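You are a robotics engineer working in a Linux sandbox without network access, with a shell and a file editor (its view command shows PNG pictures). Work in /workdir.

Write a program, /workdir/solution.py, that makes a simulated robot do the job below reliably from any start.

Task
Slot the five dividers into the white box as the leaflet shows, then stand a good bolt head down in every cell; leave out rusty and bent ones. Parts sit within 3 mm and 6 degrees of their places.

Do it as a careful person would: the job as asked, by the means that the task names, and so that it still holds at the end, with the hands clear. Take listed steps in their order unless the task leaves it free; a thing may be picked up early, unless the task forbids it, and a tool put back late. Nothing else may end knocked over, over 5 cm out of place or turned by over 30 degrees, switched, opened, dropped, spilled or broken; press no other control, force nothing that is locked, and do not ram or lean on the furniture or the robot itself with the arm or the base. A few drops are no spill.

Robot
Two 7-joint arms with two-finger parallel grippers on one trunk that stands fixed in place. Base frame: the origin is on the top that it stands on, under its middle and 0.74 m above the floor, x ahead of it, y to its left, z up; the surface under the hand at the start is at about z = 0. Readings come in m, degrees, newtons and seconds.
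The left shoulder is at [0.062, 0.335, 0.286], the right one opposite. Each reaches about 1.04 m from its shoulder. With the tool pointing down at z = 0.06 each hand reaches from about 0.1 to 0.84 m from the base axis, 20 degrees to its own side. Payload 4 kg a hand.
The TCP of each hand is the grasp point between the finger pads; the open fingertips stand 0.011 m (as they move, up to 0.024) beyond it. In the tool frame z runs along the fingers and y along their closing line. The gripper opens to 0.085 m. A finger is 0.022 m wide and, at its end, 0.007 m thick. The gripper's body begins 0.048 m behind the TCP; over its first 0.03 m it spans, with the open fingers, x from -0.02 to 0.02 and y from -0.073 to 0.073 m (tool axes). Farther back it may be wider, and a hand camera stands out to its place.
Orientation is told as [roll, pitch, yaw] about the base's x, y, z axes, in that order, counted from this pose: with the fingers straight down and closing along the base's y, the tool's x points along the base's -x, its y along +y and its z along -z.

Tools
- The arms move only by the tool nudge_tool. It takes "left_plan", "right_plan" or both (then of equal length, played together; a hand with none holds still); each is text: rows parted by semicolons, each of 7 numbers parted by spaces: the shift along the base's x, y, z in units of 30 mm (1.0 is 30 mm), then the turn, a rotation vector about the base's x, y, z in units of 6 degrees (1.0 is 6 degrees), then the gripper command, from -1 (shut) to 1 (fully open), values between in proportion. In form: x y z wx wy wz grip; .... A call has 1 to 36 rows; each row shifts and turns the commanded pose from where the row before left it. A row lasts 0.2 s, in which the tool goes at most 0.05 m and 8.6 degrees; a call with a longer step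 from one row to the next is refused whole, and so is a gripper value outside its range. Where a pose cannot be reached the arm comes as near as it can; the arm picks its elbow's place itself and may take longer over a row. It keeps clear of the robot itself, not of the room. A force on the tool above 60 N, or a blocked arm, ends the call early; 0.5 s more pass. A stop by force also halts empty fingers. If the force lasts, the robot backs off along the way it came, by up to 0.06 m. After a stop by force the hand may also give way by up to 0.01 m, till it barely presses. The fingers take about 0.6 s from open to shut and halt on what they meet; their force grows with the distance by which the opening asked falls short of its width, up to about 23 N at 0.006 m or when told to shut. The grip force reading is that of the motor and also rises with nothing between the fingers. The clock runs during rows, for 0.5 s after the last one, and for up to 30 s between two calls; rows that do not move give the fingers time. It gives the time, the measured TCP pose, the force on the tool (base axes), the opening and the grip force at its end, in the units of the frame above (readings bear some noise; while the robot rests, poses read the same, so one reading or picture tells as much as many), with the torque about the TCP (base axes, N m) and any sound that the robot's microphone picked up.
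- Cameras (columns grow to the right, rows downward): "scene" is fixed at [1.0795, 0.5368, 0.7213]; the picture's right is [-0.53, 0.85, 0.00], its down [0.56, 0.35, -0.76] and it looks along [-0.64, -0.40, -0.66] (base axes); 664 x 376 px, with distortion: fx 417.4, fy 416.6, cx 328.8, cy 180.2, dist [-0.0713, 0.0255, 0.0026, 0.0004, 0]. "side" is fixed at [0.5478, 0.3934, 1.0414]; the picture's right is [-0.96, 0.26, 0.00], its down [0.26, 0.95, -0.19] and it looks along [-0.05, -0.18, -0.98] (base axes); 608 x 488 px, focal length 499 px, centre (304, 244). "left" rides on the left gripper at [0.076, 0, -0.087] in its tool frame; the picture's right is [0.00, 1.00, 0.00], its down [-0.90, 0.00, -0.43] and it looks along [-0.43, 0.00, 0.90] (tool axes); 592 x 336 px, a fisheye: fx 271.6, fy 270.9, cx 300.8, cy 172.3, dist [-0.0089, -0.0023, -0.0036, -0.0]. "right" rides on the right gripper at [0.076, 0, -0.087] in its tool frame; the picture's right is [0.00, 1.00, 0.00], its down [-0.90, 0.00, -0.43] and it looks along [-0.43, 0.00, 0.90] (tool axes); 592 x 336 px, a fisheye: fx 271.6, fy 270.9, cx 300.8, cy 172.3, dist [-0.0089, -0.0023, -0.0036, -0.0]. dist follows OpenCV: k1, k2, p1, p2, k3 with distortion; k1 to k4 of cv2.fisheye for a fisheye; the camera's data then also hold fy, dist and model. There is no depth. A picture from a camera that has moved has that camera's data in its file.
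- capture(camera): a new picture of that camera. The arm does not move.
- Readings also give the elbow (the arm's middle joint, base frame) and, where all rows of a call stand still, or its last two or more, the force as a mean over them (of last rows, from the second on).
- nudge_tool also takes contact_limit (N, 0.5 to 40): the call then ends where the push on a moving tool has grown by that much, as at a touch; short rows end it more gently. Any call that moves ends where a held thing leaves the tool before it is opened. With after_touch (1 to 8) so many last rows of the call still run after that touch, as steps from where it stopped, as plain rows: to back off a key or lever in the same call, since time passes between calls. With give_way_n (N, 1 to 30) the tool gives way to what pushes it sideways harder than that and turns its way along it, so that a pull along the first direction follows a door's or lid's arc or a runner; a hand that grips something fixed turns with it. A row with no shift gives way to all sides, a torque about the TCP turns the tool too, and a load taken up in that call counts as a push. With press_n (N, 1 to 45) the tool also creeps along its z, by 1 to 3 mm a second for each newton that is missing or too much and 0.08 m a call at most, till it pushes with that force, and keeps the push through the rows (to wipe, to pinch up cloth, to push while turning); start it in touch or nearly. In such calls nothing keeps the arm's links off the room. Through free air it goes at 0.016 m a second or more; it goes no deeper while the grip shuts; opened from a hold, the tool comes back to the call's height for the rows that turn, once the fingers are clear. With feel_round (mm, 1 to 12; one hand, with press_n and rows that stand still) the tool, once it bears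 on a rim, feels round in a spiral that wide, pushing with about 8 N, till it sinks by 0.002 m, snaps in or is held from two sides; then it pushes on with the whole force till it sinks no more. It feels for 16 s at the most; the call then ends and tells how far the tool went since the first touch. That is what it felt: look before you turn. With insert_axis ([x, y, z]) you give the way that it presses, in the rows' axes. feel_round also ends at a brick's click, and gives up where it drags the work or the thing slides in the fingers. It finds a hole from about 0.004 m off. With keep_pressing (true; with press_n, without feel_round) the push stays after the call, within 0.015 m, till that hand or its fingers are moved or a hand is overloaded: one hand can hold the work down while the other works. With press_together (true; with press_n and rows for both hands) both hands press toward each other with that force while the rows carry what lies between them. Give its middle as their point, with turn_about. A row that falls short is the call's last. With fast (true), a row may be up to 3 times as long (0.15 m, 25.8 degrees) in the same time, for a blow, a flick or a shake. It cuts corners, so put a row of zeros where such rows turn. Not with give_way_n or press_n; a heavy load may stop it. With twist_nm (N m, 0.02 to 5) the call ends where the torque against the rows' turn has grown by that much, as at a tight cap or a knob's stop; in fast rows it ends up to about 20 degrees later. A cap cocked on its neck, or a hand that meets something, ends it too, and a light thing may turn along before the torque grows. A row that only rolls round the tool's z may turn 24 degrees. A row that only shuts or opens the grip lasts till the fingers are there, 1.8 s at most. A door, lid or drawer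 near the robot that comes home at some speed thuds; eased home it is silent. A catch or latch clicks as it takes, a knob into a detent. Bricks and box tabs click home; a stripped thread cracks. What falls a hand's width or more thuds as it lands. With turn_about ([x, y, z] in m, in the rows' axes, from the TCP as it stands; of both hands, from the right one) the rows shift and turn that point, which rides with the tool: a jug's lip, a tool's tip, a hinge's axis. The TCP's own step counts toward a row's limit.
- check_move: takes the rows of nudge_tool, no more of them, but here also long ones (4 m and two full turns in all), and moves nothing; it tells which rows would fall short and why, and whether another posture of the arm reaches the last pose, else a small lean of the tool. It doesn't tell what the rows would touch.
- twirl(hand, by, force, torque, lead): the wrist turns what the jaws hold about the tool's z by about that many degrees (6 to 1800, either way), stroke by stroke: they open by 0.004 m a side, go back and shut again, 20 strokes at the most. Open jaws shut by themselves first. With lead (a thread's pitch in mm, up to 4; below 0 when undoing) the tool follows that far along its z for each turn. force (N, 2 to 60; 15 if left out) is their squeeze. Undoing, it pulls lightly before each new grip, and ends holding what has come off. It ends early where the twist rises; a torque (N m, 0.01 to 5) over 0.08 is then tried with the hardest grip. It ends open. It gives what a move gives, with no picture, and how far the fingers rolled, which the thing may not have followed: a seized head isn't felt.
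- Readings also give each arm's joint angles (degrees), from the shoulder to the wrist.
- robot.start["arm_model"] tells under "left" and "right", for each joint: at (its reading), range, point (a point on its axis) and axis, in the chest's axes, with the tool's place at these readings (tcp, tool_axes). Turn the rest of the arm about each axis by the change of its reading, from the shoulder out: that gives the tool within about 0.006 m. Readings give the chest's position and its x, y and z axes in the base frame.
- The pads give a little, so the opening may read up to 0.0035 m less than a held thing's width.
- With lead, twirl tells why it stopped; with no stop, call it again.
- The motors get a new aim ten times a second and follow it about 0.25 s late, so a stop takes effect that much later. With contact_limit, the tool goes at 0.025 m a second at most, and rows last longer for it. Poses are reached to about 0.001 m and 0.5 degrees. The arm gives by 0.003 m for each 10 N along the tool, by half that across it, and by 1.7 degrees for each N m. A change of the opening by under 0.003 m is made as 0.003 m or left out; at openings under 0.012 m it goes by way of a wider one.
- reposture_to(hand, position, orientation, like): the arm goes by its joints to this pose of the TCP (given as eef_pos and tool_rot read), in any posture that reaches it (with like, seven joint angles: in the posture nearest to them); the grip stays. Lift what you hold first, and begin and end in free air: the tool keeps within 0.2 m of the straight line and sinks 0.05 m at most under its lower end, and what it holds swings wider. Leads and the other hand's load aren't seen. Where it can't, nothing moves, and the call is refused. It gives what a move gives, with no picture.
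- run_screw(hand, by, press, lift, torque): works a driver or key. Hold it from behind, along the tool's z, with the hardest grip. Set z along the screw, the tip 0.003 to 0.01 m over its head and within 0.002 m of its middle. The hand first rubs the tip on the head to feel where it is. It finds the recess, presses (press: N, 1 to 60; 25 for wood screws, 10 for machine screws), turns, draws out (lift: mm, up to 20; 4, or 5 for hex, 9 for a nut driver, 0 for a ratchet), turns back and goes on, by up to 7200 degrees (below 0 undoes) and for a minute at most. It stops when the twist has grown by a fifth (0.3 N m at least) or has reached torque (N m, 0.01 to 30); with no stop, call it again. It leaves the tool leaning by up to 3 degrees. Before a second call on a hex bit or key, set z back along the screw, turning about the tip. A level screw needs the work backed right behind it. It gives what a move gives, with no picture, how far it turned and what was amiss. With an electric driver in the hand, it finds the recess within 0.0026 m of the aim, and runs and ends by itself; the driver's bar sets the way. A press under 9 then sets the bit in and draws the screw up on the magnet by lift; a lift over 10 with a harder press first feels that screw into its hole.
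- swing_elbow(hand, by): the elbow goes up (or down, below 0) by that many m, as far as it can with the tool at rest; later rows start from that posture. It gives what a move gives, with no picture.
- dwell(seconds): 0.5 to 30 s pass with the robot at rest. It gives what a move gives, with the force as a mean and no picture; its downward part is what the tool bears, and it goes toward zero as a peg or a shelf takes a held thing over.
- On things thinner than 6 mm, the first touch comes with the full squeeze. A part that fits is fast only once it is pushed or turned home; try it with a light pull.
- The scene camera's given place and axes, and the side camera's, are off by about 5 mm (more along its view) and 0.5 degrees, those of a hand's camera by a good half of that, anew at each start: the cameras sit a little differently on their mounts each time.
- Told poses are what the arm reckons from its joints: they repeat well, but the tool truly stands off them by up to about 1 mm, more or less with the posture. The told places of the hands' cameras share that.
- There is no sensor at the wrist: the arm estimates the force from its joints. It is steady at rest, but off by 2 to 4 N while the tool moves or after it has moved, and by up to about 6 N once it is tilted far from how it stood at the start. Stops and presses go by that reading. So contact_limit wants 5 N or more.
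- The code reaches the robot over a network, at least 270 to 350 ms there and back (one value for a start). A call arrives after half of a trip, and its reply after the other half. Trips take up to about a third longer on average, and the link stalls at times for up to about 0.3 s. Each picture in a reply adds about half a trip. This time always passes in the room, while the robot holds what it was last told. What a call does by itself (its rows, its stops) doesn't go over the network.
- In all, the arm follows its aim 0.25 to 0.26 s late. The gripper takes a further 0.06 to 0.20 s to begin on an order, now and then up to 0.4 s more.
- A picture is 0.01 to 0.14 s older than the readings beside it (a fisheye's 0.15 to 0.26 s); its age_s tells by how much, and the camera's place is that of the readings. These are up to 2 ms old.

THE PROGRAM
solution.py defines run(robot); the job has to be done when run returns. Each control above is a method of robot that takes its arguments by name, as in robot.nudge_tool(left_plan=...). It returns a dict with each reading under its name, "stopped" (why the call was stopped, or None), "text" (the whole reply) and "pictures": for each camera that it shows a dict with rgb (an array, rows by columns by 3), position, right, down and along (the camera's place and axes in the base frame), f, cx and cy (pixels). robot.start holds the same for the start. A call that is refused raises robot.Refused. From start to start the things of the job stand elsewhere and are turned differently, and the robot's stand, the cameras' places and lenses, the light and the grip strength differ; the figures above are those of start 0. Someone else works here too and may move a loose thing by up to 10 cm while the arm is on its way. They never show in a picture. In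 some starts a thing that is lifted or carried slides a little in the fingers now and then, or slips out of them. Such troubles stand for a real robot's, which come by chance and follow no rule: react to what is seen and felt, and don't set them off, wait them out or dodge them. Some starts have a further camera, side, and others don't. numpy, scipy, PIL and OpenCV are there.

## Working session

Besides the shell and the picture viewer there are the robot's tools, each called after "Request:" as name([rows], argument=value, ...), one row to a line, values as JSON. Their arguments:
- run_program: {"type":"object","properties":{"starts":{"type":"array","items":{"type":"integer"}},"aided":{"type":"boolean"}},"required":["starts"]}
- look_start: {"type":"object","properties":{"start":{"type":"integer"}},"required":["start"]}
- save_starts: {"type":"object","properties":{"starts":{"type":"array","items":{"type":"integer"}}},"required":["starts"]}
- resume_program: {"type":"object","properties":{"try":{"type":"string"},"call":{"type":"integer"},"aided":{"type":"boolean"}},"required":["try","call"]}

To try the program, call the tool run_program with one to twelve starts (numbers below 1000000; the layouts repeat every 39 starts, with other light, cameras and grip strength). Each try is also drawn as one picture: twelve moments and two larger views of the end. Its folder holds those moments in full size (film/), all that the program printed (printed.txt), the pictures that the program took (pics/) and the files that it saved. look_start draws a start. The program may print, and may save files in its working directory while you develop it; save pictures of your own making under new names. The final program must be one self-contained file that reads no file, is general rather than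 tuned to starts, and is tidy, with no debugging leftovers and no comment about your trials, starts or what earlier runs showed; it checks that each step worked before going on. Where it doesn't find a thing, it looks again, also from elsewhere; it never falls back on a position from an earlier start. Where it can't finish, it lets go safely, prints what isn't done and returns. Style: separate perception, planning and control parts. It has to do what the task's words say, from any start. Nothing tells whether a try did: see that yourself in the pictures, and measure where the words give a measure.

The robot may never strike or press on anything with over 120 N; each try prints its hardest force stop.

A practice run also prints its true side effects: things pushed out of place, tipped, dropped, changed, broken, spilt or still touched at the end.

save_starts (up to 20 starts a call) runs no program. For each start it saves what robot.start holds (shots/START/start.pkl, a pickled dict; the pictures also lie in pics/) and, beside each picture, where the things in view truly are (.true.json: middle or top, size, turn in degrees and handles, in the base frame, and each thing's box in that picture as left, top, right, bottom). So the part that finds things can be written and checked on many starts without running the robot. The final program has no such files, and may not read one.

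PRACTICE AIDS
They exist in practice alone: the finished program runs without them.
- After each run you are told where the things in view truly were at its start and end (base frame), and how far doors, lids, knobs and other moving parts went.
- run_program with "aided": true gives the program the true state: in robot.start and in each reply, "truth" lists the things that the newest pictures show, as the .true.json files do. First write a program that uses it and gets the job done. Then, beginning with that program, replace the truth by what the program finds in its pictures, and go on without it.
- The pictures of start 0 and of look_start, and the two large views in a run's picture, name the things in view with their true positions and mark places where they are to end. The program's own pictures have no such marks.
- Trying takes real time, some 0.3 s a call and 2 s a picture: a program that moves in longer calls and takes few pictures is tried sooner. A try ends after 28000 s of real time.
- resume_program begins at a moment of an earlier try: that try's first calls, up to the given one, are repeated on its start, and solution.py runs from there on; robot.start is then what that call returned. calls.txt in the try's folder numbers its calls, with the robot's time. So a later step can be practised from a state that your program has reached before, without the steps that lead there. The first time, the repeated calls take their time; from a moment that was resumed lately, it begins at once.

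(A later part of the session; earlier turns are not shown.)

```bash
cd /workdir; cat src/p6_job.py
```

```text
# ======================================================================================
# Control: looking round the workplace
# ======================================================================================

WORKTOP = ((0.5, 0.0), (0.4, 0.45))
FITS = {"box": fit_box, "rack": fit_rack, "tray": fit_tray}
LEAST_SHARES = {"box": (0.6, 0.6), "rack": (0.5, 0.35), "tray": (0.5, 0.18)}
LEAST_MERITS = {"long": (0.13, 0.2), "short": (0.13, 0.2), "bolt": (0.3, 0.5)}
SURVEY_HEIGHT = {"box": 0.2, "rack": 0.19, "tray": 0.25}
CLEAR_Z = 0.135


class Workplace:
    """Knows where the box, the rack and the tray stand. One arm at a time works over them."""

    def __init__(self, robot):
        self.robot = robot
        self.arms = [Arm(robot, name) for name in ("left", "right")]
        self.reaches = [arm.reach for arm in self.arms]
        self.arm = None
        self.places = {}
        self.first_places = {}
        self.bad_pockets = set(range(len(POCKETS)))
        self.rejects = []
        self.searches = 0

    def arm_with(self, reach):
        return self.arms[self.reaches.index(reach)]

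    @property
    def other_arm(self):
        return self.arms[self.arm is self.arms[0]]

    def middle(self, name):
        return np.r_[self.places[name][:2], RIM_Z]

    def get_ready(self):
        pictures = self.robot.start["pictures"]
        views = [View(pictures["scene"])] + [arm.view_of(pictures[arm.name]) for arm in self.arms]
        for name in ("box", "tray", "rack"):
            self.places[name] = find_roughly(name, views, *WORKTOP, 0.003, list(self.places.values()))[0]
        for arm in self.arms:
            arm.unfold()

    def come_in(self):
        """From the resting pose to above the box, high over whatever stands beside the row."""
        reach, box = self.arm.reach, self.middle("box")
        self.arm.move(reach.nearest(np.r_[box[:2], HIGH_Z, 0, 0, reach.easy_yaw(box)]), rest=0)

    def use(self, arm):
        if arm is not self.arm:
            if self.arm:
                self.arm.park()
            self.arm = arm
            self.come_in()
        if arm.calibration is None:
            self.calibrate()

    def use_best(self, poses_for):
        """Go on with the arm that best reaches the poses `poses_for(arm)`."""
        def shortfall(arm):
            return max(0, *(-arm.reach.margin(pose) for pose in poses_for(arm))) + 0.015 * (arm is not self.arm)
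        self.use(min(self.arms, key=shortfall))

    def look_from(self, pose):
        opening = 0.0 if self.arm.holds_something else FULL_OPENING
        self.arm.go(self.arm.reach.nearest(pose), roughly=True, rest=2, opening=opening)
        return self.arm.look()

    def viewpoints(self, arm, point, yaw, height):
        """Two viewpoints, a quarter turn apart."""
        yaws = [arm.reach.easy_yaw(point, yaw + turn) for turn in (0, np.pi / 2)]
        return [viewpoint(point, y, height, deg(18)) for y in sorted(yaws, key=lambda y: abs(y - arm.aim[5]))]

    def look_round(self, point, yaw, height):
        return [self.look_from(pose) for pose in self.viewpoints(self.arm, point, yaw, height)]

    def search(self, name):
        """Look for a thing all over the worktop again, with the fixed camera and from high above."""
        print(f"Looking again for the {name}.")
        last = self.places[name]
        views = self.look_round(self.middle(name), last[2], 0.4)
        views.append(View(self.robot.capture(camera="scene")["pictures"]["scene"]))
        others = [self.places[other] for other in self.first_places if other != name]
        place = find_roughly(name, views, *WORKTOP, 0.003, others)[0]
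        self.places[name] = np.r_[place[:2], last[2] + wrap(place[2] - last[2], np.pi)]

    def accept(self, name, fit):
        if np.less((fit.share, fit.weakest), LEAST_SHARES[name]).any():
            return False
        self.places[name] = fit.values[:3]
        self.first_places.setdefault(name, self.places[name])
        return True

    def calibrate(self):
        for _ in range(3):
            box = self.middle("box")
            views = [self.look_from(viewpoint(box, self.arm.reach.easy_yaw(box) + deg(turn), height))
                     for turn, height in ((-110, 0.18), (-40, 0.25), (40, 0.16), (110, 0.2))]
            fit, calibration = calibrate_camera(views, self.places["box"])
            if self.accept("box", fit):
                self.arm.calibration = calibration
                return
            self.search("box")
        raise Trouble("the box is not to be found")

    def measure(self, name):
        """Find a thing's exact place, wherever it has gone. Gives the views that show it."""
        for _ in range(3):
            views = self.look_round(self.middle(name), self.places[name][2], SURVEY_HEIGHT[name])
            if self.accept(name, FITS[name](views, self.places[name])):
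                return views
            self.search(name)
        raise Trouble(f"the {name} is not to be found")

    def look_at_box(self, pose):
        """A picture from `pose()`, which follows the box, that shows the box where it is thought to be."""
        for _ in range(3):
            self.arm.go(self.arm.reach.nearest(pose()), rest=2)
            view = self.arm.look()
            if self.accept("box", fit_box([view], self.places["box"], (6, 3, 2))):
                return view
            self.measure("box")
        raise Trouble("the box does not stay where it is")

    def visit(self, name):
        """Measure a thing with the arm that best gets to it."""
        self.use_best(lambda arm: self.viewpoints(arm, self.middle(name), self.places[name][2], 0.2))
        return self.measure(name)

    def survey(self, holder):
        """The dividers in the rack, or the good bolts in the tray."""
        views = self.visit(holder)
        if holder == "rack":
            return find_racked_dividers(views, self.places["rack"])
        verdicts = []
        for bolt in pocket_places(self.places["tray"]):
            if len(views_of_tip(views, bolt)) < 2:
                views += self.look_round(bolt.top, bolt.frame.yaw + np.pi / 4, 0.2)
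            seen = views_of_tip(views, bolt)
            verdicts.append(judge_bolt(seen, bolt) if seen else (bolt, False))
        good = {k for k, (_, good) in enumerate(verdicts) if good}
        if len(self.bad_pockets) > len(POCKETS) - len(BOLT_SEATS):
            self.bad_pockets -= good
        self.rejects = [verdicts[k][0] for k in self.bad_pockets]
        return [verdicts[k][0] for k in good - self.bad_pockets]

    def look_all_round(self, point, height):
        """Four views of a point from above the row, each time from somewhat other sides."""
        def poses_for(arm):
            easy = arm.reach.easy_yaw(target)
            turns = np.clip(np.sort(wrap(box.yaw + sides - easy)), -deg(160), deg(160))
            return [viewpoint(target, easy + turn, height, deg(33)) for turn in turns]

        box = level(self.places["box"])
        target = box.points(np.clip(box.inverse().points(point), (-1, -0.08, RIM_Z), (1, 0.08, RIM_Z)))
        sides = deg([45, 135, 225, 315]) + deg(20) * np.sin(self.searches)
        self.searches += 1
        self.use_best(poses_for)
        return [self.look_from(pose) for pose in poses_for(self.arm)]

    def find_fallen(self, kind, scene, names):
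        """Yields what looks like a loose part on or near the named things, also from close by; the likeliest first."""
        areas = [(self.look_all_round(self.middle(name), 0.25), self.middle(name)) for name in names]
        for _ in range(4):
            hint, merit = max((find_stray(views, kind, scene, centre, 0.2, 0.001) for views, centre in areas),
                              key=lambda found: found[1])
            if merit < LEAST_MERITS[kind][0]:
                return
            stray, merit = find_stray(self.look_all_round(hint.middle, 0.18), kind, scene, hint.middle, 0.08, 0.0007)
            if merit > LEAST_MERITS[kind][1]:
                yield stray
            scene = scene.including(stray if merit > LEAST_MERITS[kind][1] else hint)

    def drift(self, name):
        """How far a thing has got from where it was first measured."""
        return (self.places[name] - self.first_places[name]) * [1, 1, 0]

    def inspect(self, seat):
        """The part that is in a seat, or None if it shows neither from the one side nor from the other."""
        def pose():
            goal = seat.goal(self.places["box"])
            yaw = self.arm.reach.easy_yaw(goal.top, goal.frame.yaw + np.pi / 2)
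            yaw += turn * np.sign(self.arm.reach.easy_yaw(goal.top) - yaw)
            return viewpoint(goal.top, yaw, *((0.14, deg(8)) if seat.kind == "bolt" else (0.16, deg(26))))

        find = find_seated_bolt if seat.kind == "bolt" else find_seated_divider
        for turn in (0.0, np.pi / 2 if seat.kind == "bolt" else np.pi / 6):
            part = find(self.look_at_box(pose), seat.goal(self.places["box"]))
            if part:
                return part
        return None


# ======================================================================================
# Control: the job
# ======================================================================================

GRIP_OPENING = {"long": 0.025, "short": 0.025, "bolt": 0.03}
RELEASE_OPENING = {"long": 0.014, "short": 0.014, "bolt": 0.022}
WELL_SEATED = (0.0022, deg(4))
LONGEST_SLIDE = 0.038
MOST_TRIES = 4
MOST_FAILURES = 12


class Job:
    """`filled` are the seats seen to be right; `doubtful` ones have to be looked at before anything else.
    `way_back` is the pose in which the part in hand is set down if it can't go to its seat."""

    def __init__(self, robot):
        self.work = Workplace(robot)
        self.stock = {}
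        self.tried = []
        self.filled = set()
        self.doubtful = []
        self.searched = False
        self.way_back = None

    @property
    def arm(self):
        return self.work.arm

    def goal(self, seat):
        return seat.goal(self.work.places["box"])

    def do(self):
        self.work.get_ready()
        for kind in ("long", "short", "bolt"):
            seats = [seat for seat in DIVIDER_SEATS + BOLT_SEATS if seat.kind == kind]
            if not self.fill_all(seats):
                self.doubtful += seats
                self.fill_all(seats)

    def fill_all(self, seats):
        """Gives whether all went smoothly; if not, a part may have been knocked since it was looked at."""
        failures, smooth = 0, True
        while (empty := [seat for seat in seats if seat not in self.filled]) or self.doubtful:
            try:
                if self.doubtful:
                    self.check(self.doubtful[0])
                else:
                    self.fill_next(empty)
            except Trouble as trouble:
                print("Trouble:", trouble)
                failures, smooth = failures + 1, False
                if failures == MOST_FAILURES:
                    raise
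                self.stock.clear()
                self.searched = False
                self.let_go()
                self.work.come_in()
            if any(seat in self.filled for seat in empty):
                failures = 0
        return smooth

    def tries(self, part):
        return sum(np.linalg.norm(part.middle - middle) < 0.01 for middle in self.tried)

    def worth_trying(self, part):
        return self.tries(part) < MOST_TRIES

    def parts(self, kind):
        """The parts of a kind that stand in their holder, but for those that could not be taken from it."""
        def usable():
            return [part for part in self.stock.get(HOLDER[kind], []) if part.kind == kind and self.worth_trying(part)]

        if not usable():
            self.stock[HOLDER[kind]] = self.work.survey(HOLDER[kind])
        return usable()

    def fill_next(self, seats):
        kind = seats[0].kind
        parts = self.parts(kind)
        if len(parts) < len(seats) and not (parts and self.searched):
            self.searched = True
            if not self.recover(seats, len(seats) - len(parts)):
                self.doubtful += seats
                if not parts:
                    raise Trouble(f"no part is left for the {seats[0]}")
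            return
        goals = {self.goal(seat): seat for seat in seats}
        reach, part, goal, grasp = plan_transfer(self.work.reaches, self.arm.reach, parts, list(goals))
        self.work.use(self.work.arm_with(reach))
        self.stock[HOLDER[kind]].remove(part)
        self.tried.append(part.middle)
        self.take(self.approach(part, grasp), grasp)
        self.put(goals[goal], grasp)

    def check(self, seat):
        """Look at a seat, and set its part again while that sits badly."""
        self.filled.discard(seat)
        for _ in range(4):
            part = self.work.inspect(seat)
            self.doubtful.remove(seat)
            if part is None:
                return
            if np.less_equal(misfit(part, self.goal(seat)), WELL_SEATED).all():
                self.filled.add(seat)
                return
            print(f"The {seat} sits badly; setting it again.")
            grasp = self.arm.reach.best_grasp(part)[0]
            self.arm.go(raised(self.arm.reach.hold(part, grasp)[0], 0.04), opening=RELEASE_OPENING[seat.kind])
            self.take(part, grasp)
            self.put(seat, grasp)
        raise Trouble(f"the {seat} does not stay in its place")

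    def approach(self, part, grasp):
        """Hover over a part in its holder and see where exactly it is."""
        pose = self.arm.reach.hold(part, grasp)[0]
        self.arm.go(raised(pose, 0.04 if part.kind == "bolt" else 0.075), rest=2, opening=GRIP_OPENING[part.kind])
        view = self.arm.look()
        if part.kind == "bolt":
            found = find_pocketed_bolt(view, part, self.stock["tray"])
        else:
            found = find_racked_divider(view, part)
        if not found:
            raise Trouble(f"a part is no longer where it was in the {HOLDER[part.kind]}")
        return found

    def take(self, part, grasp):
        pose = holding_pose(part, grasp, self.arm.aim[5])
        self.way_back = raised(pose, -0.001)
        self.arm.go(raised(pose, 0.02))
        self.arm.pinch(pose, THICKNESS[part.kind])
        self.arm.go(raised(pose, 0.02), raised(pose, carry_lift(part)), step=0.02, rest=0)

    def hover(self, seat, grasp):
        """The pose that holds a part over its seat."""
        return raised(self.arm.reach.hold(self.goal(seat), grasp)[0], carry_lift(self.goal(seat)))

    def put(self, seat, grasp):
        self.doubtful.append(seat)
        for shift in (0.0, 0.003, -0.003):
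            view = self.work.look_at_box(lambda: self.hover(seat, grasp))
            held = grasp @ level((0, 0, find_twist(view, grasp)) if seat.kind == "bolt" else (shift, 0, 0))
            if self.lower(seat.kind, holding_pose(self.goal(seat), held, self.arm.aim[5])) < LONGEST_SLIDE:
                self.arm.grip(RELEASE_OPENING[seat.kind])
                self.arm.rise(CLEAR_Z)
                return
            print(f"The {seat} caught on its way in.")
            self.arm.rise(self.hover(seat, grasp)[2])
        raise Trouble(f"the {seat} does not go in")

    def lower(self, kind, pose):
        """Bring the held part straight down until it stands on something. Gives the height that is left."""
        self.arm.go(raised(pose, HEIGHT[kind] + 0.009), step=0.02)
        self.arm.settle()
        left = self.arm.feel(raised(pose, -0.001))
        if not self.arm.holds(THICKNESS[kind]):
            raise Trouble("the part has left the fingers")
        return left

    def scene(self):
        bolts = self.stock.get("tray", pocket_places(self.work.places["tray"])) + self.work.rejects
        parts = self.stock.get("rack", []) + bolts + [self.goal(seat) for seat in self.filled]
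        return Scene(self.work.places, parts, [reach.shoulder for reach in self.work.reaches])

    def recover(self, seats, missing):
        """Look for the `missing` number of parts and deal with one of them; gives whether that was possible.
        While other bolts stand in the tray, only one that has fallen on the box is urgent."""
        kind = seats[0].kind
        can_wait = kind == "bolt" and missing < len(seats)
        names = ["box"] if can_wait else ["tray", "box", "rack"]
        for name in names:
            self.work.visit(name)
        scene = self.scene()
        for stray in self.work.find_fallen(kind, scene, names[::-1]):
            if self.worth_trying(stray) and (self.landed(stray, seats) or self.rescue(stray, scene, seats[0])):
                return True
            if can_wait and scene.under(stray.middle) != "box":
                missing -= 1
                if not missing:
                    return True
            elif self.worth_trying(stray):
                self.shove(stray, scene)
            scene = scene.including(stray)
        return False

    def landed(self, stray, seats):
        """Whether a fallen part stands in one of the seats, which is then to be checked."""
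        for seat in seats:
            if not self.tries(stray) and misfit(stray, self.goal(seat))[0] < CELL_HALF and self.work.inspect(seat):
                self.tried.append(stray.middle)
                self.doubtful.append(seat)
                return True
        return False

    def rescue(self, stray, scene, seat):
        """Bring a fallen part to a seat; gives False if no hand gets to it."""
        plan = plan_rescue(stray, scene, self.work.reaches, self.goal(seat))
        if plan is None:
            return False
        print("Picking up a fallen part for the", seat)
        self.tried.append(stray.middle)
        self.lift(stray, plan, scene)
        seated = self.arm.reach.hold(self.goal(seat), plan.grasp)[0]
        self.way_back = set_down(scene, self.arm.reach, seated, self.goal(seat))
        self.arm.go(*self.arm.reach.swing(self.arm.aim, self.hover(seat, plan.grasp)), rest=0)
        self.put(seat, plan.grasp)
        return True

    def shove(self, stray, scene):
        """Push a fallen part to another place, if there is a way; it then has to be looked for anew."""
        base = scene.under(stray.middle)
        plan = plan_shove(stray, scene, self.work.reaches, base and self.work.drift(base))
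        if plan is None:
            return
        reach, start, end = plan
        self.tried.append(stray.middle)
        self.work.use(self.work.arm_with(reach))
        self.arm.go(*reach.swing(self.arm.aim, raised(backed(start, APPROACH), 0.05), backed(start, APPROACH)),
                    backed(start, 0.02), opening=0.0)
        if self.arm.feel(start) < 0.003:
            self.arm.feel(end)
        raise Trouble("no hand got to a fallen part, so it was pushed along")

    def lift(self, stray, rescue, scene):
        """Get a fallen part into the grasp that was planned."""
        arm = self.work.arm_with(rescue.reach)
        if rescue.meeting and None in [arm.calibration for arm in self.work.arms]:
            self.work.use(next(arm for arm in self.work.arms if arm.calibration is None))
        self.work.use(arm)
        self.way_back = set_down(scene, arm.reach, rescue.pick, stray)
        near = backed(rescue.pick, APPROACH)
        arm.go(*arm.reach.swing(arm.aim, raised(near, 0.09), near), backed(rescue.pick, 0.025),
               opening=rescue.width + FINGER_PLAY)
        arm.pinch(rescue.pick, rescue.width)
        arm.go(raised(rescue.pick, 0.02), raised(rescue.pick, MEETING_Z - stray.middle[2]), step=0.02, rest=0)
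        if not rescue.grasp:
            raise Trouble("the fallen part cannot be turned upright from where it lay")
        if rescue.meeting:
            self.hand_over(stray.kind, rescue)

    def hand_over(self, kind, rescue):
        giver, taker = self.arm, self.work.other_arm
        offer, take = rescue.meeting
        giver.go(*giver.reach.swing(giver.aim, offer))
        far = backed(take, 2.5 * APPROACH)
        try:
            taker.go(*taker.reach.way(taker.aim, upright(far, HIGH_Z), far, backed(take, 0.025)), opening=TAKER_OPENING)
            taker.pinch(take, THICKNESS[kind])
        except Trouble:
            taker.withdraw()
            raise
        self.work.arm = taker
        giver.grip(rescue.width + FINGER_PLAY)
        giver.withdraw()

    def let_go(self):
        """Set down what the hand still holds, and take the hand away."""
        if self.arm.holds_something:
            self.arm.rise(MEETING_Z)
            self.arm.move(*self.arm.reach.swing(self.arm.aim, raised(self.way_back, 0.1)))
            self.arm.feel(self.way_back)
            self.arm.grip(min(self.arm.width + FINGER_PLAY, FULL_OPENING))
        self.arm.withdraw()

    def finish(self):
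        if self.arm:
            self.let_go()
        for seat in DIVIDER_SEATS + BOLT_SEATS:
            if seat not in self.filled:
                print("Not done:", seat)
        if len(self.filled) == len(DIVIDER_SEATS + BOLT_SEATS):
            print("All five dividers and twelve bolts are in place.")


def run(robot):
    job = Job(robot)
    try:
        job.do()
    except (Trouble, robot.Refused) as trouble:
        print("Giving up:", trouble)
    job.finish()
```

```bash
cd /workdir; cat src/p0_head.py; cat src/p5_arm.py
```

```text
"""Slot five dividers into a box, then stand a good bolt head down in each of its twelve cells.

Lengths are in metres and angles in radians. The file has four parts: the parts' shapes,
perception, planning and control.
"""
from contextlib import suppress
from dataclasses import dataclass, replace
from functools import cache, cached_property
from itertools import islice, permutations, product

import cv2
import numpy as np
from scipy.ndimage import gaussian_filter1d, map_coordinates, maximum_filter
from scipy.spatial import KDTree
from scipy.spatial.transform import Rotation

deg = np.radians
UP = np.array([0.0, 0.0, 1.0])

# ======================================================================================
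# Shapes of the parts and of the hand
# ======================================================================================

RIM_Z = 0.063
RIM_INNER = (0.0675, 0.051)
RIM_OUTER = (0.0705, 0.054)
FLOOR_Z = 0.014
CELL_PITCH = 0.033
CELL_HALF = 0.015

NEST_HALF = (0.090, 0.072)
NEST_Z = 0.010

PLATE_Z = 0.012
RACK_HALF = (0.080, 0.095)
RACK_Z = 0.010
RACK_PITCH = 0.036
RAILS_HALF = (0.040, 0.009)
RAILS_Z = 0.0255
TRAY_HALF = (0.118, 0.078)
TRAY_Z = 0.023
POCKET_RADIUS = 0.015
POCKETS = [(0.046 * i, 0.050 * j) for i in range(-2, 3) for j in range(-1, 2)]

DIVIDER_LENGTH = {"long": 0.134, "short": 0.101}
DIVIDER_HEIGHT = 0.048
DIVIDER_THICKNESS = 0.003
CHAMFER = (0.0025, 0.0045)
SLOT_MOUTH = 0.0043
SLOTS = {"long": CELL_PITCH * np.array([-1.0, 0.0, 1.0]), "short": CELL_PITCH * np.array([-0.5, 0.5])}

BOLT_LENGTH = 0.068
SHANK_RADIUS = 0.006
TIP_RADIUS = 0.005
HEAD_HALF = (0.013, 0.006)
HEAD_HEIGHT = 0.008

HOLDER = {"long": "rack", "short": "rack", "bolt": "tray"}
HEIGHT = {"long": DIVIDER_HEIGHT, "short": DIVIDER_HEIGHT, "bolt": BOLT_LENGTH}
THICKNESS = {"long": DIVIDER_THICKNESS, "short": DIVIDER_THICKNESS, "bolt": 2 * SHANK_RADIUS}

FULL_OPENING = 0.085
FINGER_REACH = 0.024
GRIP_DEPTH = 0.015
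PINCH_AT = np.array([0.0, 0.0, FINGER_REACH - GRIP_DEPTH / 2])
CAMERA_AT = np.array([0.0763, 0.0, -0.086])
TOOL_DOWN = np.diag([-1.0, 1.0, -1.0])


def rotation(axis, angle):
    """The matrix of a turn about "x", "y" or "z"; a stack of them for an array of angles."""
    angle = np.asarray(angle, float)
    return Rotation.from_euler(axis, angle.reshape(-1, 1)).as_matrix().reshape(*angle.shape, 3, 3)


def wrap(angle, period=2 * np.pi):
    return (angle + period / 2) % period - period / 2


@dataclass
class Frame:
    """A position and three axes, or a stack of such."""
    origin: np.ndarray
    axes: np.ndarray

    @property
    def yaw(self):
        return np.arctan2(self.axes[1, 0], self.axes[0, 0])

    def directions(self, vectors):
        return np.asarray(vectors) @ np.swapaxes(self.axes, -1, -2)

    def points(self, points):
        return self.directions(points) + (self.origin if self.origin.ndim == 1 else self.origin[:, None])

    def inverse(self):
        return Frame(-np.einsum("...ij,...i->...j", self.axes, self.origin), np.swapaxes(self.axes, -1, -2))

    def __getitem__(self, index):
        return Frame(self.origin[index], self.axes[index])

    def __matmul__(self, other):
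        return Frame(self.origin + np.einsum("...ij,...j->...i", self.axes, other.origin), self.axes @ other.axes)


def level(place, z=0.0):
    """The level frame at height z of a place (x, y, yaw)."""
    place = np.asarray(place, float)
    return Frame(place[..., :3] * [1, 1, 0] + z * UP, rotation("z", place[..., 2]))


def tool_frame(pose):
    """The tool's frame at a pose (x, y, z, roll, pitch, yaw)."""
    return Frame(pose[:3], Rotation.from_euler("xyz", pose[3:]).as_matrix() @ TOOL_DOWN)


def pose_of(tool, near_yaw):
    """The pose of a tool's frame, with the yaw counted so that it comes near `near_yaw`."""
    roll, pitch, yaw = Rotation.from_matrix(tool.axes @ TOOL_DOWN).as_euler("xyz")
    return np.r_[tool.origin, roll, pitch, near_yaw + wrap(yaw - near_yaw)]


@dataclass
class Block:
    """A solid that reaches `half` to either side along its frame's x and y, and `height` down from it."""
    frame: Frame
    half: tuple
    height: float

    @property
    def corners(self):
        return self.frame.points(combinations(*[(-h, h) for h in self.half], (-self.height, 0)))

    @property
    def points(self):
        """Points all through the block, a centimetre apart or closer."""
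        spans = [(-h, h) for h in self.half] + [(-self.height, 0)]
        return self.frame.points(combinations(*[np.linspace(a, b, 2 + int((b - a) / 0.01)) for a, b in spans]))

    def distance(self, points):
        """Roughly how far points lie outside the block; below 0 inside it."""
        x, y, z = np.moveaxis(self.frame.inverse().points(points), -1, 0)
        return np.max([np.abs(x) - self.half[0], np.abs(y) - self.half[1], z, -self.height - z], 0)


@dataclass(eq=False)
class Part:
    """A divider or a bolt. Its frame sits in the middle of its top, z up, x along the divider or the bolt's head."""
    kind: str
    frame: Frame

    @property
    def top(self):
        return self.frame.origin

    @property
    def middle(self):
        return self.frame.points(-HEIGHT[self.kind] / 2 * UP)

    @property
    def blocks(self):
        if self.kind != "bolt":
            return [Block(self.frame, (DIVIDER_LENGTH[self.kind] / 2, DIVIDER_THICKNESS / 2), DIVIDER_HEIGHT)]
        head = self.frame @ level((0, 0, 0), HEAD_HEIGHT - BOLT_LENGTH)
        return [Block(self.frame, (SHANK_RADIUS,) * 2, BOLT_LENGTH), Block(head, HEAD_HALF, HEAD_HEIGHT)]

    @property
    def points(self):
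        return np.vstack([block.points for block in self.blocks])


@dataclass(frozen=True)
class Seat:
    """Where a part belongs, in the box's frame."""
    kind: str
    x: float
    y: float
    yaw: float = 0.0

    def goal(self, box):
        return Part(self.kind, level(box) @ level((self.x, self.y, self.yaw), FLOOR_Z + HEIGHT[self.kind]))

    def __str__(self):
        name = "bolt" if self.kind == "bolt" else self.kind + " divider"
        return f"{name} at ({1000 * self.x:+.0f}, {1000 * self.y:+.0f}) mm from the box's middle"


DIVIDER_SEATS = ([Seat("long", 0.0, j * CELL_PITCH) for j in (-0.5, 0.5)]
                 + [Seat("short", i * CELL_PITCH, 0.0, np.pi / 2) for i in (0, -1, 1)])
BOLT_SEATS = [Seat("bolt", i * CELL_PITCH, j * CELL_PITCH) for i in (-1.5, -0.5, 0.5, 1.5) for j in (-1, 0, 1)]


class Scene:
    """What is known to be on the table: low `plates`, `upright` things, and `bounds` round the row of
    rack, box and tray, which stand for the robot's own columns and for whatever else is beside the row."""

    def __init__(self, places, parts, shoulders):
        def block(name, half, z, x=0.0, y=0.0):
            return Block(level(places[name]) @ level((x, y, 0), z), half, z)

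        self.places, self.parts, self.shoulders = places, parts, shoulders
        self.bases = {"box": block("box", NEST_HALF, NEST_Z), "tray": block("tray", TRAY_HALF, TRAY_Z),
                      "rack": block("rack", RACK_HALF, RACK_Z)}
        self.plates = [block("box", RIM_OUTER, FLOOR_Z), *self.bases.values()]
        self.plates += [block("rack", RAILS_HALF, RAILS_Z, y=RACK_PITCH * j) for j in range(-2, 3)]
        (a, b), wall = RIM_OUTER, (RIM_OUTER[0] - RIM_INNER[0]) / 2
        self.upright = [block("box", (a, wall), RIM_Z, y=s * (b - wall)) for s in (-1, 1)]
        self.upright += [block("box", (wall, b), RIM_Z, x=s * (a - wall)) for s in (-1, 1)]
        self.upright += [piece for part in parts for piece in part.blocks]
        self.bounds = [block("box", (1.0, 0.3), z, y=side * (gap + 0.3)) for side in (-1, 1)
                       for gap, z in ((0.2, 0.1), (0.25, 0.17), (0.3, 0.26))]
        self.bounds += [Block(level((*point[:2], 0), point[2] + 0.07), (0.06, 0.06), point[2] + 0.07)
                        for point in (0.9 * UP, *shoulders)]

    def including(self, part):
        return Scene(self.places, self.parts + [part], self.shoulders)

    def under(self, point):
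        """The name of the thing that is under a point, or None for the bare table."""
        return next((name for name, base in self.bases.items() if base.distance(point * [1, 1, 0]) < 1e-6), None)

    def room(self, points):
        """How far each point is from the table and from everything on it."""
        room = points[..., 2]
        for block in self.plates + self.upright + self.bounds:
            room = np.minimum(room, block.distance(points))
        return room

    def aside(self, points):
        """How far each point is from the middle line of the row."""
        return np.abs(level(self.places["box"]).inverse().points(points)[..., 1])

    @cached_property
    def relief(self):
        """Two maps of the height of everything, a millimetre a pixel: one errs on the low, one on the high side."""
        def paint(points):
            corners = np.rint(1000 * (points[:, :2] - self.places["box"][:2]) + 500).astype(np.int32)
            cv2.fillConvexPoly(heights, cv2.convexHull(corners), float(points[:, 2].max()))

        heights, tray = np.zeros((1000, 1000), np.float32), level(self.places["tray"], PLATE_Z)
        ring = POCKET_RADIUS * rotation("z", deg(np.arange(0, 360, 20)))[..., 0]
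        for points in ([block.corners for block in self.plates] + [tray.points(ring + [x, y, 0]) for x, y in POCKETS]
                       + [block.corners for block in self.upright]):
            paint(points)
        return np.stack([cv2.erode(heights, np.ones((3, 3))), cv2.dilate(heights, np.ones((5, 5)))])

    def ground(self, points):
        """The least and the greatest height of what is under each point."""
        index = np.clip(np.rint(1000 * (points[..., :2] - self.places["box"][:2]) + 500).astype(np.int32), 0, 999)
        return self.relief[:, index[..., 1], index[..., 0]]


def combinations(*choices):
    """Every way to take one value from each list, one way a row."""
    return np.stack(np.meshgrid(*choices, indexing="ij"), -1).reshape(-1, len(choices)).astype(float)


# ======================================================================================
# Control: one arm
# ======================================================================================

class Trouble(Exception):
    """A step did not work."""


class Arm:
    """Moves one hand through poses (x, y, z, roll, pitch, yaw) and takes its pictures."""

    def __init__(self, robot, name):
        self.robot, self.name = robot, name
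        model = robot.start["arm_model"][name]
        self.reach = Reach(np.add(robot.start["chest position"], model["point"][1]))
        self.sense = np.sign(model["axis"][0][2])
        self.reading = robot.start
        self.aim = self.pose
        self.opening = FULL_OPENING
        self.calibration = None

    @property
    def pose(self):
        return np.r_[self.reading[self.name + "_eef_pos"], deg(self.reading[self.name + "_tool_rot"])]

    @property
    def width(self):
        return self.reading[self.name + "_grip_width"]

    @property
    def holds_something(self):
        return self.opening == 0 and self.width > 0.0012

    def holds(self, width):
        return self.opening == 0 and abs(self.width - width) < 0.0016 + 0.04 * width

    def view_of(self, picture):
        return View(picture, self.calibration, tool_frame(self.pose), self.width)

    def look(self):
        return self.view_of(self.robot.capture(camera=self.name)["pictures"][self.name])

    def _row(self, start, end):
        spin = Rotation.from_matrix(tool_frame(end).axes @ tool_frame(start).axes.T).as_rotvec(degrees=True)
        numbers = [*(end[:3] - start[:3]) / 0.03, *spin / 6, 2 * self.opening / FULL_OPENING - 1]
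        return " ".join(f"{n:.4f}" for n in numbers)

    def _send(self, rows, **options):
        for first in range(0, len(rows), 36):
            plan = {self.name + "_plan": ";".join(rows[first:first + 36])}
            self.reading = self.robot.nudge_tool(**plan, **options)
            if self.reading["stopped"]:
                break
        return self.reading["stopped"]

    def _rebase(self):
        """Take the measured pose as the one that the next rows start from."""
        self.aim = self.aim - self.miss(self.aim)

    def miss(self, target):
        difference = target - self.pose
        return np.r_[difference[:3], wrap(difference[3:])]

    def move(self, *targets, step=0.04, rest=1, opening=None, **options):
        """Go through the targets. Gives why the arm stopped early, or None."""
        if opening is not None:
            self.opening = opening
        poses = [self.aim]
        for target in targets:
            poses += glide(poses[-1], np.array(target, float), step)
        poses += [poses[-1]] * rest
        stopped = self._send([self._row(a, b) for a, b in zip(poses, poses[1:])], **options)
        self.aim = poses[-1]
        miss = self.miss(self.aim)
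        if stopped or np.linalg.norm(miss[:3]) > 0.004 or np.abs(miss[3:]).max() > deg(2):
            self.aim = min(poses, key=lambda pose: np.linalg.norm(self.miss(pose) * [1, 1, 1, 0.1, 0.1, 0.1]))
            self._rebase()
        return stopped

    def is_at(self, target):
        return (np.abs(self.miss(target)) < [0.01, 0.01, 0.015] + [deg(5)] * 3).all()

    def go(self, *targets, roughly=False, **options):
        """A move through free air, which nothing should stop."""
        stopped = self.move(*targets, **options)
        if stopped or not (roughly or self.is_at(targets[-1])):
            raise Trouble(stopped or "the arm falls short of its aim")

    def feel(self, target):
        """Go slowly toward the target until something is in the way. Gives the distance that is left."""
        way = (target - self.aim)[:3]
        self.move(target, step=0.01, contact_limit=10)
        return self.miss(target)[:3] @ way / np.linalg.norm(way)

    def settle(self):
        """Take out what friction leaves between the aim and the measured pose."""
        for _ in range(3):
            miss = self.miss(self.aim)
            if np.linalg.norm(miss[:2]) < 0.0006 and np.abs(miss[3:]).max() < deg(0.45):
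                return
            stopped = self._send([self._row(self.aim - 0.7 * miss, self.aim), self._row(self.aim, self.aim)])
            if stopped:
                self._rebase()
                raise Trouble(stopped)

    def grip(self, opening):
        self.opening = opening
        if self._send([self._row(self.aim, self.aim)] * 2):
            self._rebase()

    def pinch(self, pose, width):
        """From close by, feel the way to the pose and shut the fingers on something this wide."""
        opening = self.opening
        self.settle()
        if self.feel(pose) > 0.003:
            raise Trouble("the fingers met something on their way to the part")
        self.grip(0)
        if not self.holds(width):
            self.grip(opening)
            raise Trouble("the fingers did not close on the part")

    def rise(self, z):
        """Straight up to the height z, if the hand is lower."""
        if self.aim[2] < z:
            self.move(raised(self.aim, z - self.aim[2]), step=0.02, rest=0)

    def park(self):
        """Up and away to the resting pose; by the joints if the straight way is barred or leaves the elbow askew."""
        self.move(*self.reach.way(self.aim, raised(self.aim, HIGH_Z - self.aim[2]), self.reach.rest()))
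        askew = abs(self.reading[self.name + "_elbow"][1] - self.reach.shoulder[1]) > 0.05
        if askew or not self.is_at(self.reach.rest()):
            self.unfold()

    def withdraw(self):
        """Back along the fingers, and on to the resting pose."""
        self.move(*self.reach.way(self.aim, backed(self.aim, 2 * APPROACH)), rest=0)
        self.park()

    def unfold(self):
        """Go to the resting pose with the elbow up and the wrist in the middle of its range."""
        self.rise(HIGH_Z)
        rest = self.reach.rest()
        like = [self.sense * np.degrees(self.reach.bearing(rest)), 10, 0, 85, 0, 85, 0]
        with suppress(self.robot.Refused):
            self.reading = self.robot.reposture_to(hand=self.name, position=rest[:3].tolist(),
                                                   orientation=np.degrees(wrap(rest[3:])).tolist(), like=like)
            self.aim = rest
            self._rebase()
```

```bash
cd /workdir; cat src/p4a_plan.py src/p4b_rescue.py
```

```text
# ======================================================================================
# Planning
# ======================================================================================

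HIGH_Z = 0.38
SWING_Z = 0.23
CARRY_Z = {"long": 0.085, "short": 0.085, "bolt": 0.102}
UPPER_ARM = 0.421
FOREARM = 0.314
WRIST_TO_TCP = 0.31
WRIST_RANGE = (0.262, 0.714)
PITCHES = deg([0, 5, -5, 10, -10, 15, -15, 20, -20, 25, -25, 30, -30])
CHANGE_OF_ARMS = deg(4)
FLIPS = [level((0, 0, 0)), level((0, 0, np.pi))]


def raised(pose, height):
    return pose + [0, 0, height, 0, 0, 0]


def backed(pose, distance):
    """The pose drawn back along the fingers."""
    return np.r_[tool_frame(pose).points(-distance * UP), pose[3:]]


def upright(pose, z):
    """The pose at the height z, with the fingers straight down."""
    return np.r_[pose[:2], z, 0, 0, pose[5]]


def glide(start, end, step):
    """Poses, one a row, that lead from start to end and ease in and out."""
    change = end - start
    rows = max(np.linalg.norm(change[:3]) / step, np.abs(change[3:]).sum() / deg(8))
    weights = np.ones(max(1, int(np.ceil(rows - 0.01))))
    if rows > 1.5:
        weights = np.r_[0.5, weights[1:], 0.5]
    return [start + share * change for share in np.cumsum(weights) / weights.sum()]


def grasp_for(kind, pitch):
    """A part's frame in the tool's when it is held by its top, the hand leaning by `pitch` about its closing
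    line. The fingers close on a divider's faces, and on a bolt's shank in line with its head."""
    hand = rotation("z", np.pi / 2 if kind == "bolt" else 0.0) @ rotation("y", pitch) @ TOOL_DOWN
    return Frame(PINCH_AT, np.eye(3)) @ Frame(-GRIP_DEPTH / 2 * UP, hand).inverse()


def holding_pose(part, grasp, near_yaw):
    """The pose of a hand that holds a part as `grasp`; of the two ways round, the one near `near_yaw`."""
    poses = [pose_of(part.frame @ flip @ grasp.inverse(), near_yaw) for flip in FLIPS]
    return min(poses, key=lambda pose: abs(pose[5] - near_yaw))


def carry_lift(part):
    """How far a part has to rise to pass over everything in the row."""
    return max(CARRY_Z[part.kind] - (part.top[2] - HEIGHT[part.kind]), 0.02)


def misfit(part, goal):
    """How far a part is from its goal: the distance of its middle, and the angle."""
    relative = goal.frame.inverse() @ part.frame
    relative = relative @ level((0, 0, wrap(relative.yaw, np.pi) - relative.yaw))
    middle = -HEIGHT[part.kind] / 2 * UP
    return np.linalg.norm(relative.points(middle) - middle), Rotation.from_matrix(relative.axes).magnitude()


class Reach:
    """Where an arm can hold its hand with the fingers pointing more or less down."""

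    def __init__(self, shoulder):
        self.shoulder = shoulder

    def bearing(self, point):
        return np.arctan2(point[1] - self.shoulder[1], point[0] - self.shoulder[0])

    def easy_yaw(self, point, yaw=None):
        """The yaw with the wrist in the middle of its range, or the one in line with `yaw` nearest to it."""
        middle = self.bearing(point) - np.pi
        return middle if yaw is None else middle + wrap(yaw - middle, np.pi)

    def margin(self, pose):
        """How far a pose is from stretching or folding the arm too much, and its camera from the other arm."""
        wrist, camera = tool_frame(pose).points([-WRIST_TO_TCP * UP, CAMERA_AT])
        span, gap = np.linalg.norm(wrist - self.shoulder), np.linalg.norm(camera[:2] - self.shoulder[:2] * [1, -1])
        return min(span - WRIST_RANGE[0], WRIST_RANGE[1] - span, gap - 0.11)

    def allows(self, pose):
        """Whether the arm reaches a pose, however it leans, with its three wrist joints well inside their ranges."""
        if self.margin(pose) < 0:
            return False
        tool = tool_frame(pose)
        wrist = tool.points(-WRIST_TO_TCP * UP)
        span = np.linalg.norm(wrist - self.shoulder)
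        dip = (np.arccos((FOREARM ** 2 + span ** 2 - UPPER_ARM ** 2) / (2 * FOREARM * span))
               - np.arcsin((wrist - self.shoulder)[2] / span))
        forearm, elbow_hinge, _ = (rotation("z", self.bearing(wrist)) @ rotation("y", dip)).T
        hinge = np.cross(forearm, tool.axes[:, 2])
        hinge /= np.linalg.norm(hinge) + 1e-9
        angles = np.arccos(np.clip([hinge @ elbow_hinge, forearm @ tool.axes[:, 2], -hinge @ tool.axes[:, 1]], -1, 1))
        return angles[0] < deg(100) and deg(15) < angles[1] < deg(110) and angles[2] < deg(165)

    def pose_for(self, tool):
        return pose_of(tool, self.easy_yaw(tool.origin))

    def nearest(self, pose):
        """The pose, shifted toward or away from the shoulder as far as it takes to reach it."""
        outward = np.r_[rotation("z", self.bearing(pose))[:, 0], 0, 0, 0]
        shifts = sorted(np.arange(-0.5, 0.3, 0.005), key=abs)
        return next((pose + s * outward for s in shifts if self.margin(pose + s * outward) >= 0), pose)

    def way(self, *poses):
        """Steps that lead from the first pose to the last by way of the others, all within reach."""
        return [self.nearest(pose) for start, end in zip(poses, poses[1:]) for pose in glide(start, end, 0.035)]

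    def swing(self, start, *ends):
        """A `way` to poses that lean and face quite otherwise: the hand turns high up, and upright."""
        return self.way(start, upright(start, SWING_Z), upright(ends[0], SWING_Z), *ends)

    def rest(self):
        point = self.shoulder + [0.32, 0.06 * np.sign(self.shoulder[1]), 0.0]
        return np.array([point[0], point[1], HIGH_Z, 0, 0, self.easy_yaw(point)])

    def hold(self, part, grasp):
        """The pose that holds a part where it is, and by what margin the arm reaches it and can lift from it."""
        easy = self.easy_yaw(part.top)
        poses = [holding_pose(part, grasp, easy + turn) for turn in deg([0, -35, 35])]
        margins = [min(self.margin(pose), self.margin(raised(pose, carry_lift(part)))) for pose in poses]
        best = np.argmax(np.minimum(margins, 0))
        return poses[best], margins[best]

    def best_grasp(self, *parts):
        """The most upright grasp with which the arm reaches a part in all the given places, and its cost."""
        options = []
        for pitch in PITCHES:
            grasp = grasp_for(parts[0].kind, pitch)
            shortfall = -min(self.hold(part, grasp)[1] for part in parts)
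            if shortfall <= 0:
                return grasp, abs(pitch)
            options.append((grasp, 1 + 100 * shortfall + abs(pitch)))
        return min(options, key=lambda option: option[1])


def viewpoint(point, yaw, height, slant=deg(16)):
    """The pose whose camera sees a point from `height` above it, `slant` off the vertical."""
    pose = np.array([0, 0, 0, 0, 0, yaw], float)
    camera = point + height * (UP - np.tan(slant) * rotation("z", yaw)[:, 0])
    pose[:3] = camera - tool_frame(pose).points(CAMERA_AT)
    return pose


def plan_transfer(reaches, at_work, parts, goals):
    """Which arm (by its reach) should bring which part to which goal next, and with what grasp.
    An arm first takes what is easy for it and hard for the other one."""
    options = []
    for reach, other in (reaches, reaches[::-1]):
        def hardship(part):
            return reach.best_grasp(part)[1], other.hold(part, grasp_for(part.kind, 0.0))[1]

        part, goal = min(parts, key=hardship), min(goals, key=hardship)
        grasp, cost = reach.best_grasp(part, goal)
        options.append((cost + CHANGE_OF_ARMS * (reach is not at_work), reach, part, goal, grasp))
    return min(options, key=lambda option: option[0])[1:]


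# ======================================================================================
# Planning: picking up a part that has fallen
# ======================================================================================

MOST_LEAN = deg(55)
MEETING_Z = 0.17
APPROACH = 0.05
FINGER_PLAY = 0.012
TAKER_OPENING = 0.034
SHOVES = (0.028, 0.06)
MOST_DRIFT = 0.033


@cache
def hand_points(opening):
    """Points all over a hand, its camera and its wrist, in the tool frame."""
    camera = combinations((0.04, 0.1), (-0.035, 0.035), (-0.125, -0.072))
    wrist = np.vstack([circle(0, 0, z, 0.048, 1, "", 6).points for z in (-0.075, -0.05 - WRIST_TO_TCP)])
    share = np.linspace(0, 1, 9)[:, None, None, None]
    points = np.vstack([(share * body[:, None] + (1 - share) * body).reshape(-1, 3)
                        for body in hand_bodies(opening) + [camera, wrist]])
    return points[np.unique(np.round(points / 0.004), axis=0, return_index=True)[1]]


def swept(tool, opening):
    """The hand's points on its way in to a frame, and the room that each needs; only the fingertips may touch."""
    points = hand_points(opening)
    needed = np.minimum(0.1 * (fingertip_reach(opening) - points[:, 2]) - 0.0015, 0.008)
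    return np.vstack([tool.points(points - back * UP) for back in np.linspace(0, APPROACH, 3)]), np.tile(needed, 3)


def is_free(scene, pose, *openings):
    sweeps = (swept(tool_frame(pose), opening) for opening in openings)
    return all((scene.room(points) >= needed).all() for points, needed in sweeps)


def pinches(kind):
    """Ways to pinch a part: a point in its frame, the closing line, and the width there."""
    if kind == "bolt":
        lines = rotation("z", deg(np.arange(0, 360, 10)))
        shank, head = np.outer((-0.002, -0.02, -0.036, -0.048), UP), np.outer((-0.064, -0.071), UP)
        return ([(point, axes, THICKNESS[kind]) for point in (*shank, *head) for axes in lines]
                + [(point, axes, 2 * HEAD_HALF[0]) for point in head for axes in lines[9::18]])
    end, middle = DIVIDER_LENGTH[kind] / 2 - 0.012, -DIVIDER_HEIGHT / 2
    faces = combinations((-end, 0, end), [0], middle + np.array([-0.017, 0.017]))
    return ([(point, rotation("z", turn), THICKNESS[kind]) for point in faces for turn in (0, np.pi)]
            + [(point, rotation("x", turn), DIVIDER_HEIGHT) for turn in (-np.pi / 2, np.pi / 2)
               for point in combinations((0.006 - end, 0, end - 0.006), [0], [middle])])


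def picks(reaches, tool, width, stray, scene):
    """(reach, pose, width) for each arm that gets to a fallen part with the tool at this frame, and can lift it."""
    if -tool.axes[2, 2] > np.cos(MOST_LEAN):
        for reach in reaches:
            pose = reach.pose_for(tool)
            way = [pose, backed(pose, APPROACH), raised(pose, MEETING_Z - stray.middle[2])]
            if all(map(reach.allows, way)) and is_free(scene, pose, width, width + FINGER_PLAY):
                yield reach, pose, width


def pick_options(stray, scene, reaches):
    """All the `picks` for a fallen part, the surest first."""
    pitches = rotation("y", deg(np.arange(-180, 180, 10))) @ TOOL_DOWN
    options = []
    for point, closing, width in pinches(stray.kind):
        point = stray.frame.points(point)
        for axes in stray.frame.axes @ closing @ pitches:
            lean, slope = np.arccos(min(-axes[2, 2], 1)), abs(axes[2, 1])
            for depth in (0.0075, 0.0045, 0.0015) if width == DIVIDER_HEIGHT else (0.0075, 0.0045):
                if lean < MOST_LEAN:
                    cost = lean + slope - 40 * depth + 10 * np.linalg.norm(point - stray.middle)
                    options.append((cost, Frame(point - (fingertip_reach(width) - depth) * axes[:, 2], axes), width))
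    for _, tool, width in sorted(options, key=lambda option: option[0]):
        if stray.blocks[-1].distance(tool.points(hand_points(width))).min() > -0.001:
            yield from picks(reaches, tool, width, stray, scene)


def meeting_poses(kind, scene, giver, held, taker, grasp):
    """Poses in which one hand, holding a part as `held`, offers it and the other takes it as `grasp`; or None.
    The hands lean away from each other, over the part's holder if they can."""
    backs = [-frame.axes[2] for frame in (held, grasp)]
    up, apart = (v / (np.linalg.norm(v) + 1e-9) for v in (backs[0] + backs[1], backs[0] - backs[1]))
    if backs[0] @ up < np.cos(MOST_LEAN):
        return None
    holder, box = scene.places[HOLDER[kind]], scene.places["box"]
    offered = Frame(np.zeros(3), np.array([apart, np.cross(up, apart), up])) @ level((0, 0, 0), HEIGHT[kind] / 2)
    for share, turn in combinations((0, 0.4, 0.8), deg([0, 25, -25, 50, -50, 75, -75])):
        x, y, _ = holder + share * (box - holder)
        part = level((x, y, np.sign(giver.shoulder[1]) * np.pi / 2 + turn), MEETING_Z) @ offered
        hands = [(reach, reach.pose_for(part @ frame.inverse())) for reach, frame in ((giver, held), (taker, grasp))]
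        if all(reach.allows(pose) and reach.allows(backed(pose, APPROACH)) and is_free(scene, pose, TAKER_OPENING)
               for reach, pose in hands):
            return [pose for _, pose in hands]
    return None


def hands_apart(held, width, grasp):
    """Whether a second hand can come in to hold a part as `grasp` while the first holds it as `held`."""
    first, second = (swept(frame.inverse(), opening)[0]
                     for frame, opening in ((held, width + FINGER_PLAY), (grasp, TAKER_OPENING)))
    return np.isinf(KDTree(first).query(second, distance_upper_bound=0.009)[0]).all()


@dataclass
class Rescue:
    """One arm grips a fallen part at `pick`, where it is `width` wide. The part ends up held as `grasp`: at once,
    or in the other hand after the two have met at the `meeting` poses. Without a grasp it can only be lifted."""
    reach: Reach
    pick: np.ndarray
    width: float
    grasp: Frame = None
    meeting: list = None


def plan_rescue(stray, scene, reaches, goal):
    """The best Rescue for a fallen part that belongs at `goal`, or None if no hand gets to it."""
    shifts = [0.0] if stray.kind == "bolt" else [0.0, CELL_PITCH, -CELL_PITCH]
    grasps = [grasp_for(stray.kind, pitch) @ level((shift, 0, 0)) for shift in shifts for pitch in PITCHES]
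    fitting = {reach: [grasp @ flip for grasp in grasps if reach.hold(goal, grasp)[1] >= 0 for flip in FLIPS]
               for reach in reaches}
    for reach in reaches:
        for grasp in fitting[reach]:
            for pick in picks([reach], stray.frame @ grasp.inverse(), THICKNESS[stray.kind], stray, scene):
                return Rescue(*pick, grasp)
    lift_only = None
    for giver, pick, width in islice(pick_options(stray, scene, reaches), 60):
        lift_only = lift_only or Rescue(giver, pick, width)
        held, taker = tool_frame(pick).inverse() @ stray.frame, reaches[giver is reaches[0]]
        for grasp in fitting[taker]:
            meeting = hands_apart(held, width, grasp) and meeting_poses(stray.kind, scene, giver, held, taker, grasp)
            if meeting:
                return Rescue(giver, pick, width, grasp, meeting)
    return lift_only


def shoves(stray, scene, reaches, yaw, length):
    """(reach, start, end) for each way in which shut fingers can push a part this far in the direction `yaw`."""
    way, side, _ = rotation("z", yaw).T
    offsets = stray.points - stray.middle
    rear = stray.points[np.argmin(offsets @ way + np.abs(offsets @ side) / 2)]
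    heights = np.arange(max(stray.points[:, 2].min() - 0.006, 0.002), rear[2] + 0.008, 0.003)
    for z, pitch, turn in combinations(heights, deg([0, 20, -20]), deg([0, 180, 90, 270])):
        axes = rotation("z", yaw + turn) @ rotation("y", pitch) @ TOOL_DOWN
        for aside, reach in product((0, 0.005, -0.005), reaches):
            tool = Frame(np.r_[rear[:2], z] + aside * side - 0.018 * way - FINGER_REACH * axes[:, 2], axes)
            poses = reach.pose_for(tool) + np.outer(np.linspace(0, length + 0.007, 5), [*way, 0, 0, 0])
            if (min(block.distance(swept(tool, 0.0)[0]).min() for block in stray.blocks) > 0.002
                    and all(reach.allows(pose) and is_free(scene, raised(pose, -0.002), 0.0) for pose in poses)):
                yield reach, poses[0], poses[-1]


def plan_shove(stray, scene, reaches, drift):
    """One of the `shoves` that bring a fallen part to where a hand gets to it, or at least into the open; or None.
    If the part lies on a thing, that may go along; `drift` tells how far it is out of its place already."""
    x, y, _ = stray.frame.axes[:, 2 if stray.kind == "bolt" else 0]
    options = []
    for length, yaw in combinations(SHOVES, np.arctan2(y, x) + deg([0, 180, 90, 270, 45, 135, 225, 315])):
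        shift = length * rotation("z", yaw)[:, 0]
        moved = Part(stray.kind, Frame(stray.top + shift, stray.frame.axes))
        if drift is not None and np.linalg.norm(drift + shift) > max(np.linalg.norm(drift), MOST_DRIFT):
            continue
        on_the_way = stray.points + np.linspace(0, 1, 5)[:, None, None] * shift
        if (scene.aside(moved.middle) < max(scene.aside(stray.middle), 0.125)
                and scene.room(on_the_way).min() > min(scene.room(stray.points).min(), 0) - 0.002):
            shove = next(shoves(stray, scene, reaches, yaw, length), None)
            if shove and any(pick_options(moved, scene, reaches)):
                return shove
            if shove:
                options.append((min(block.distance(moved.middle) for block in scene.upright), shove))
    return max(options, key=lambda option: option[0])[1] if options else None


def set_down(scene, reach, pose, part):
    """For a hand that holds a part at `pose`: the pose that lays it on the freest other spot of the rack or the tray.
    If the arm gets to none, that is `pose` itself."""
    spots = combinations(*[np.linspace(-0.04, 0.04, 7)] * 2, [0])
    shifts = np.vstack([level(scene.places[name], RAILS_Z).points(spots * [stretch, 1, 1])
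                        for name, stretch in (("rack", 1), ("tray", 2))])
    shifts -= [*part.middle[:2], part.points[:, 2].min()]
    rooms = np.min([block.distance(part.points + shifts[:, None]).min(1) for block in scene.upright], 0)
    for k in np.argsort(np.abs(np.linalg.norm(shifts, axis=1) - 0.06) / 10 - np.minimum(rooms, 0.065)):
        down = reach.pose_for(tool_frame(pose + np.r_[shifts[k], 0, 0, 0]))
        if rooms[k] > 0.01 and reach.allows(down) and is_free(scene, down, TAKER_OPENING):
            return down
    return pose
```

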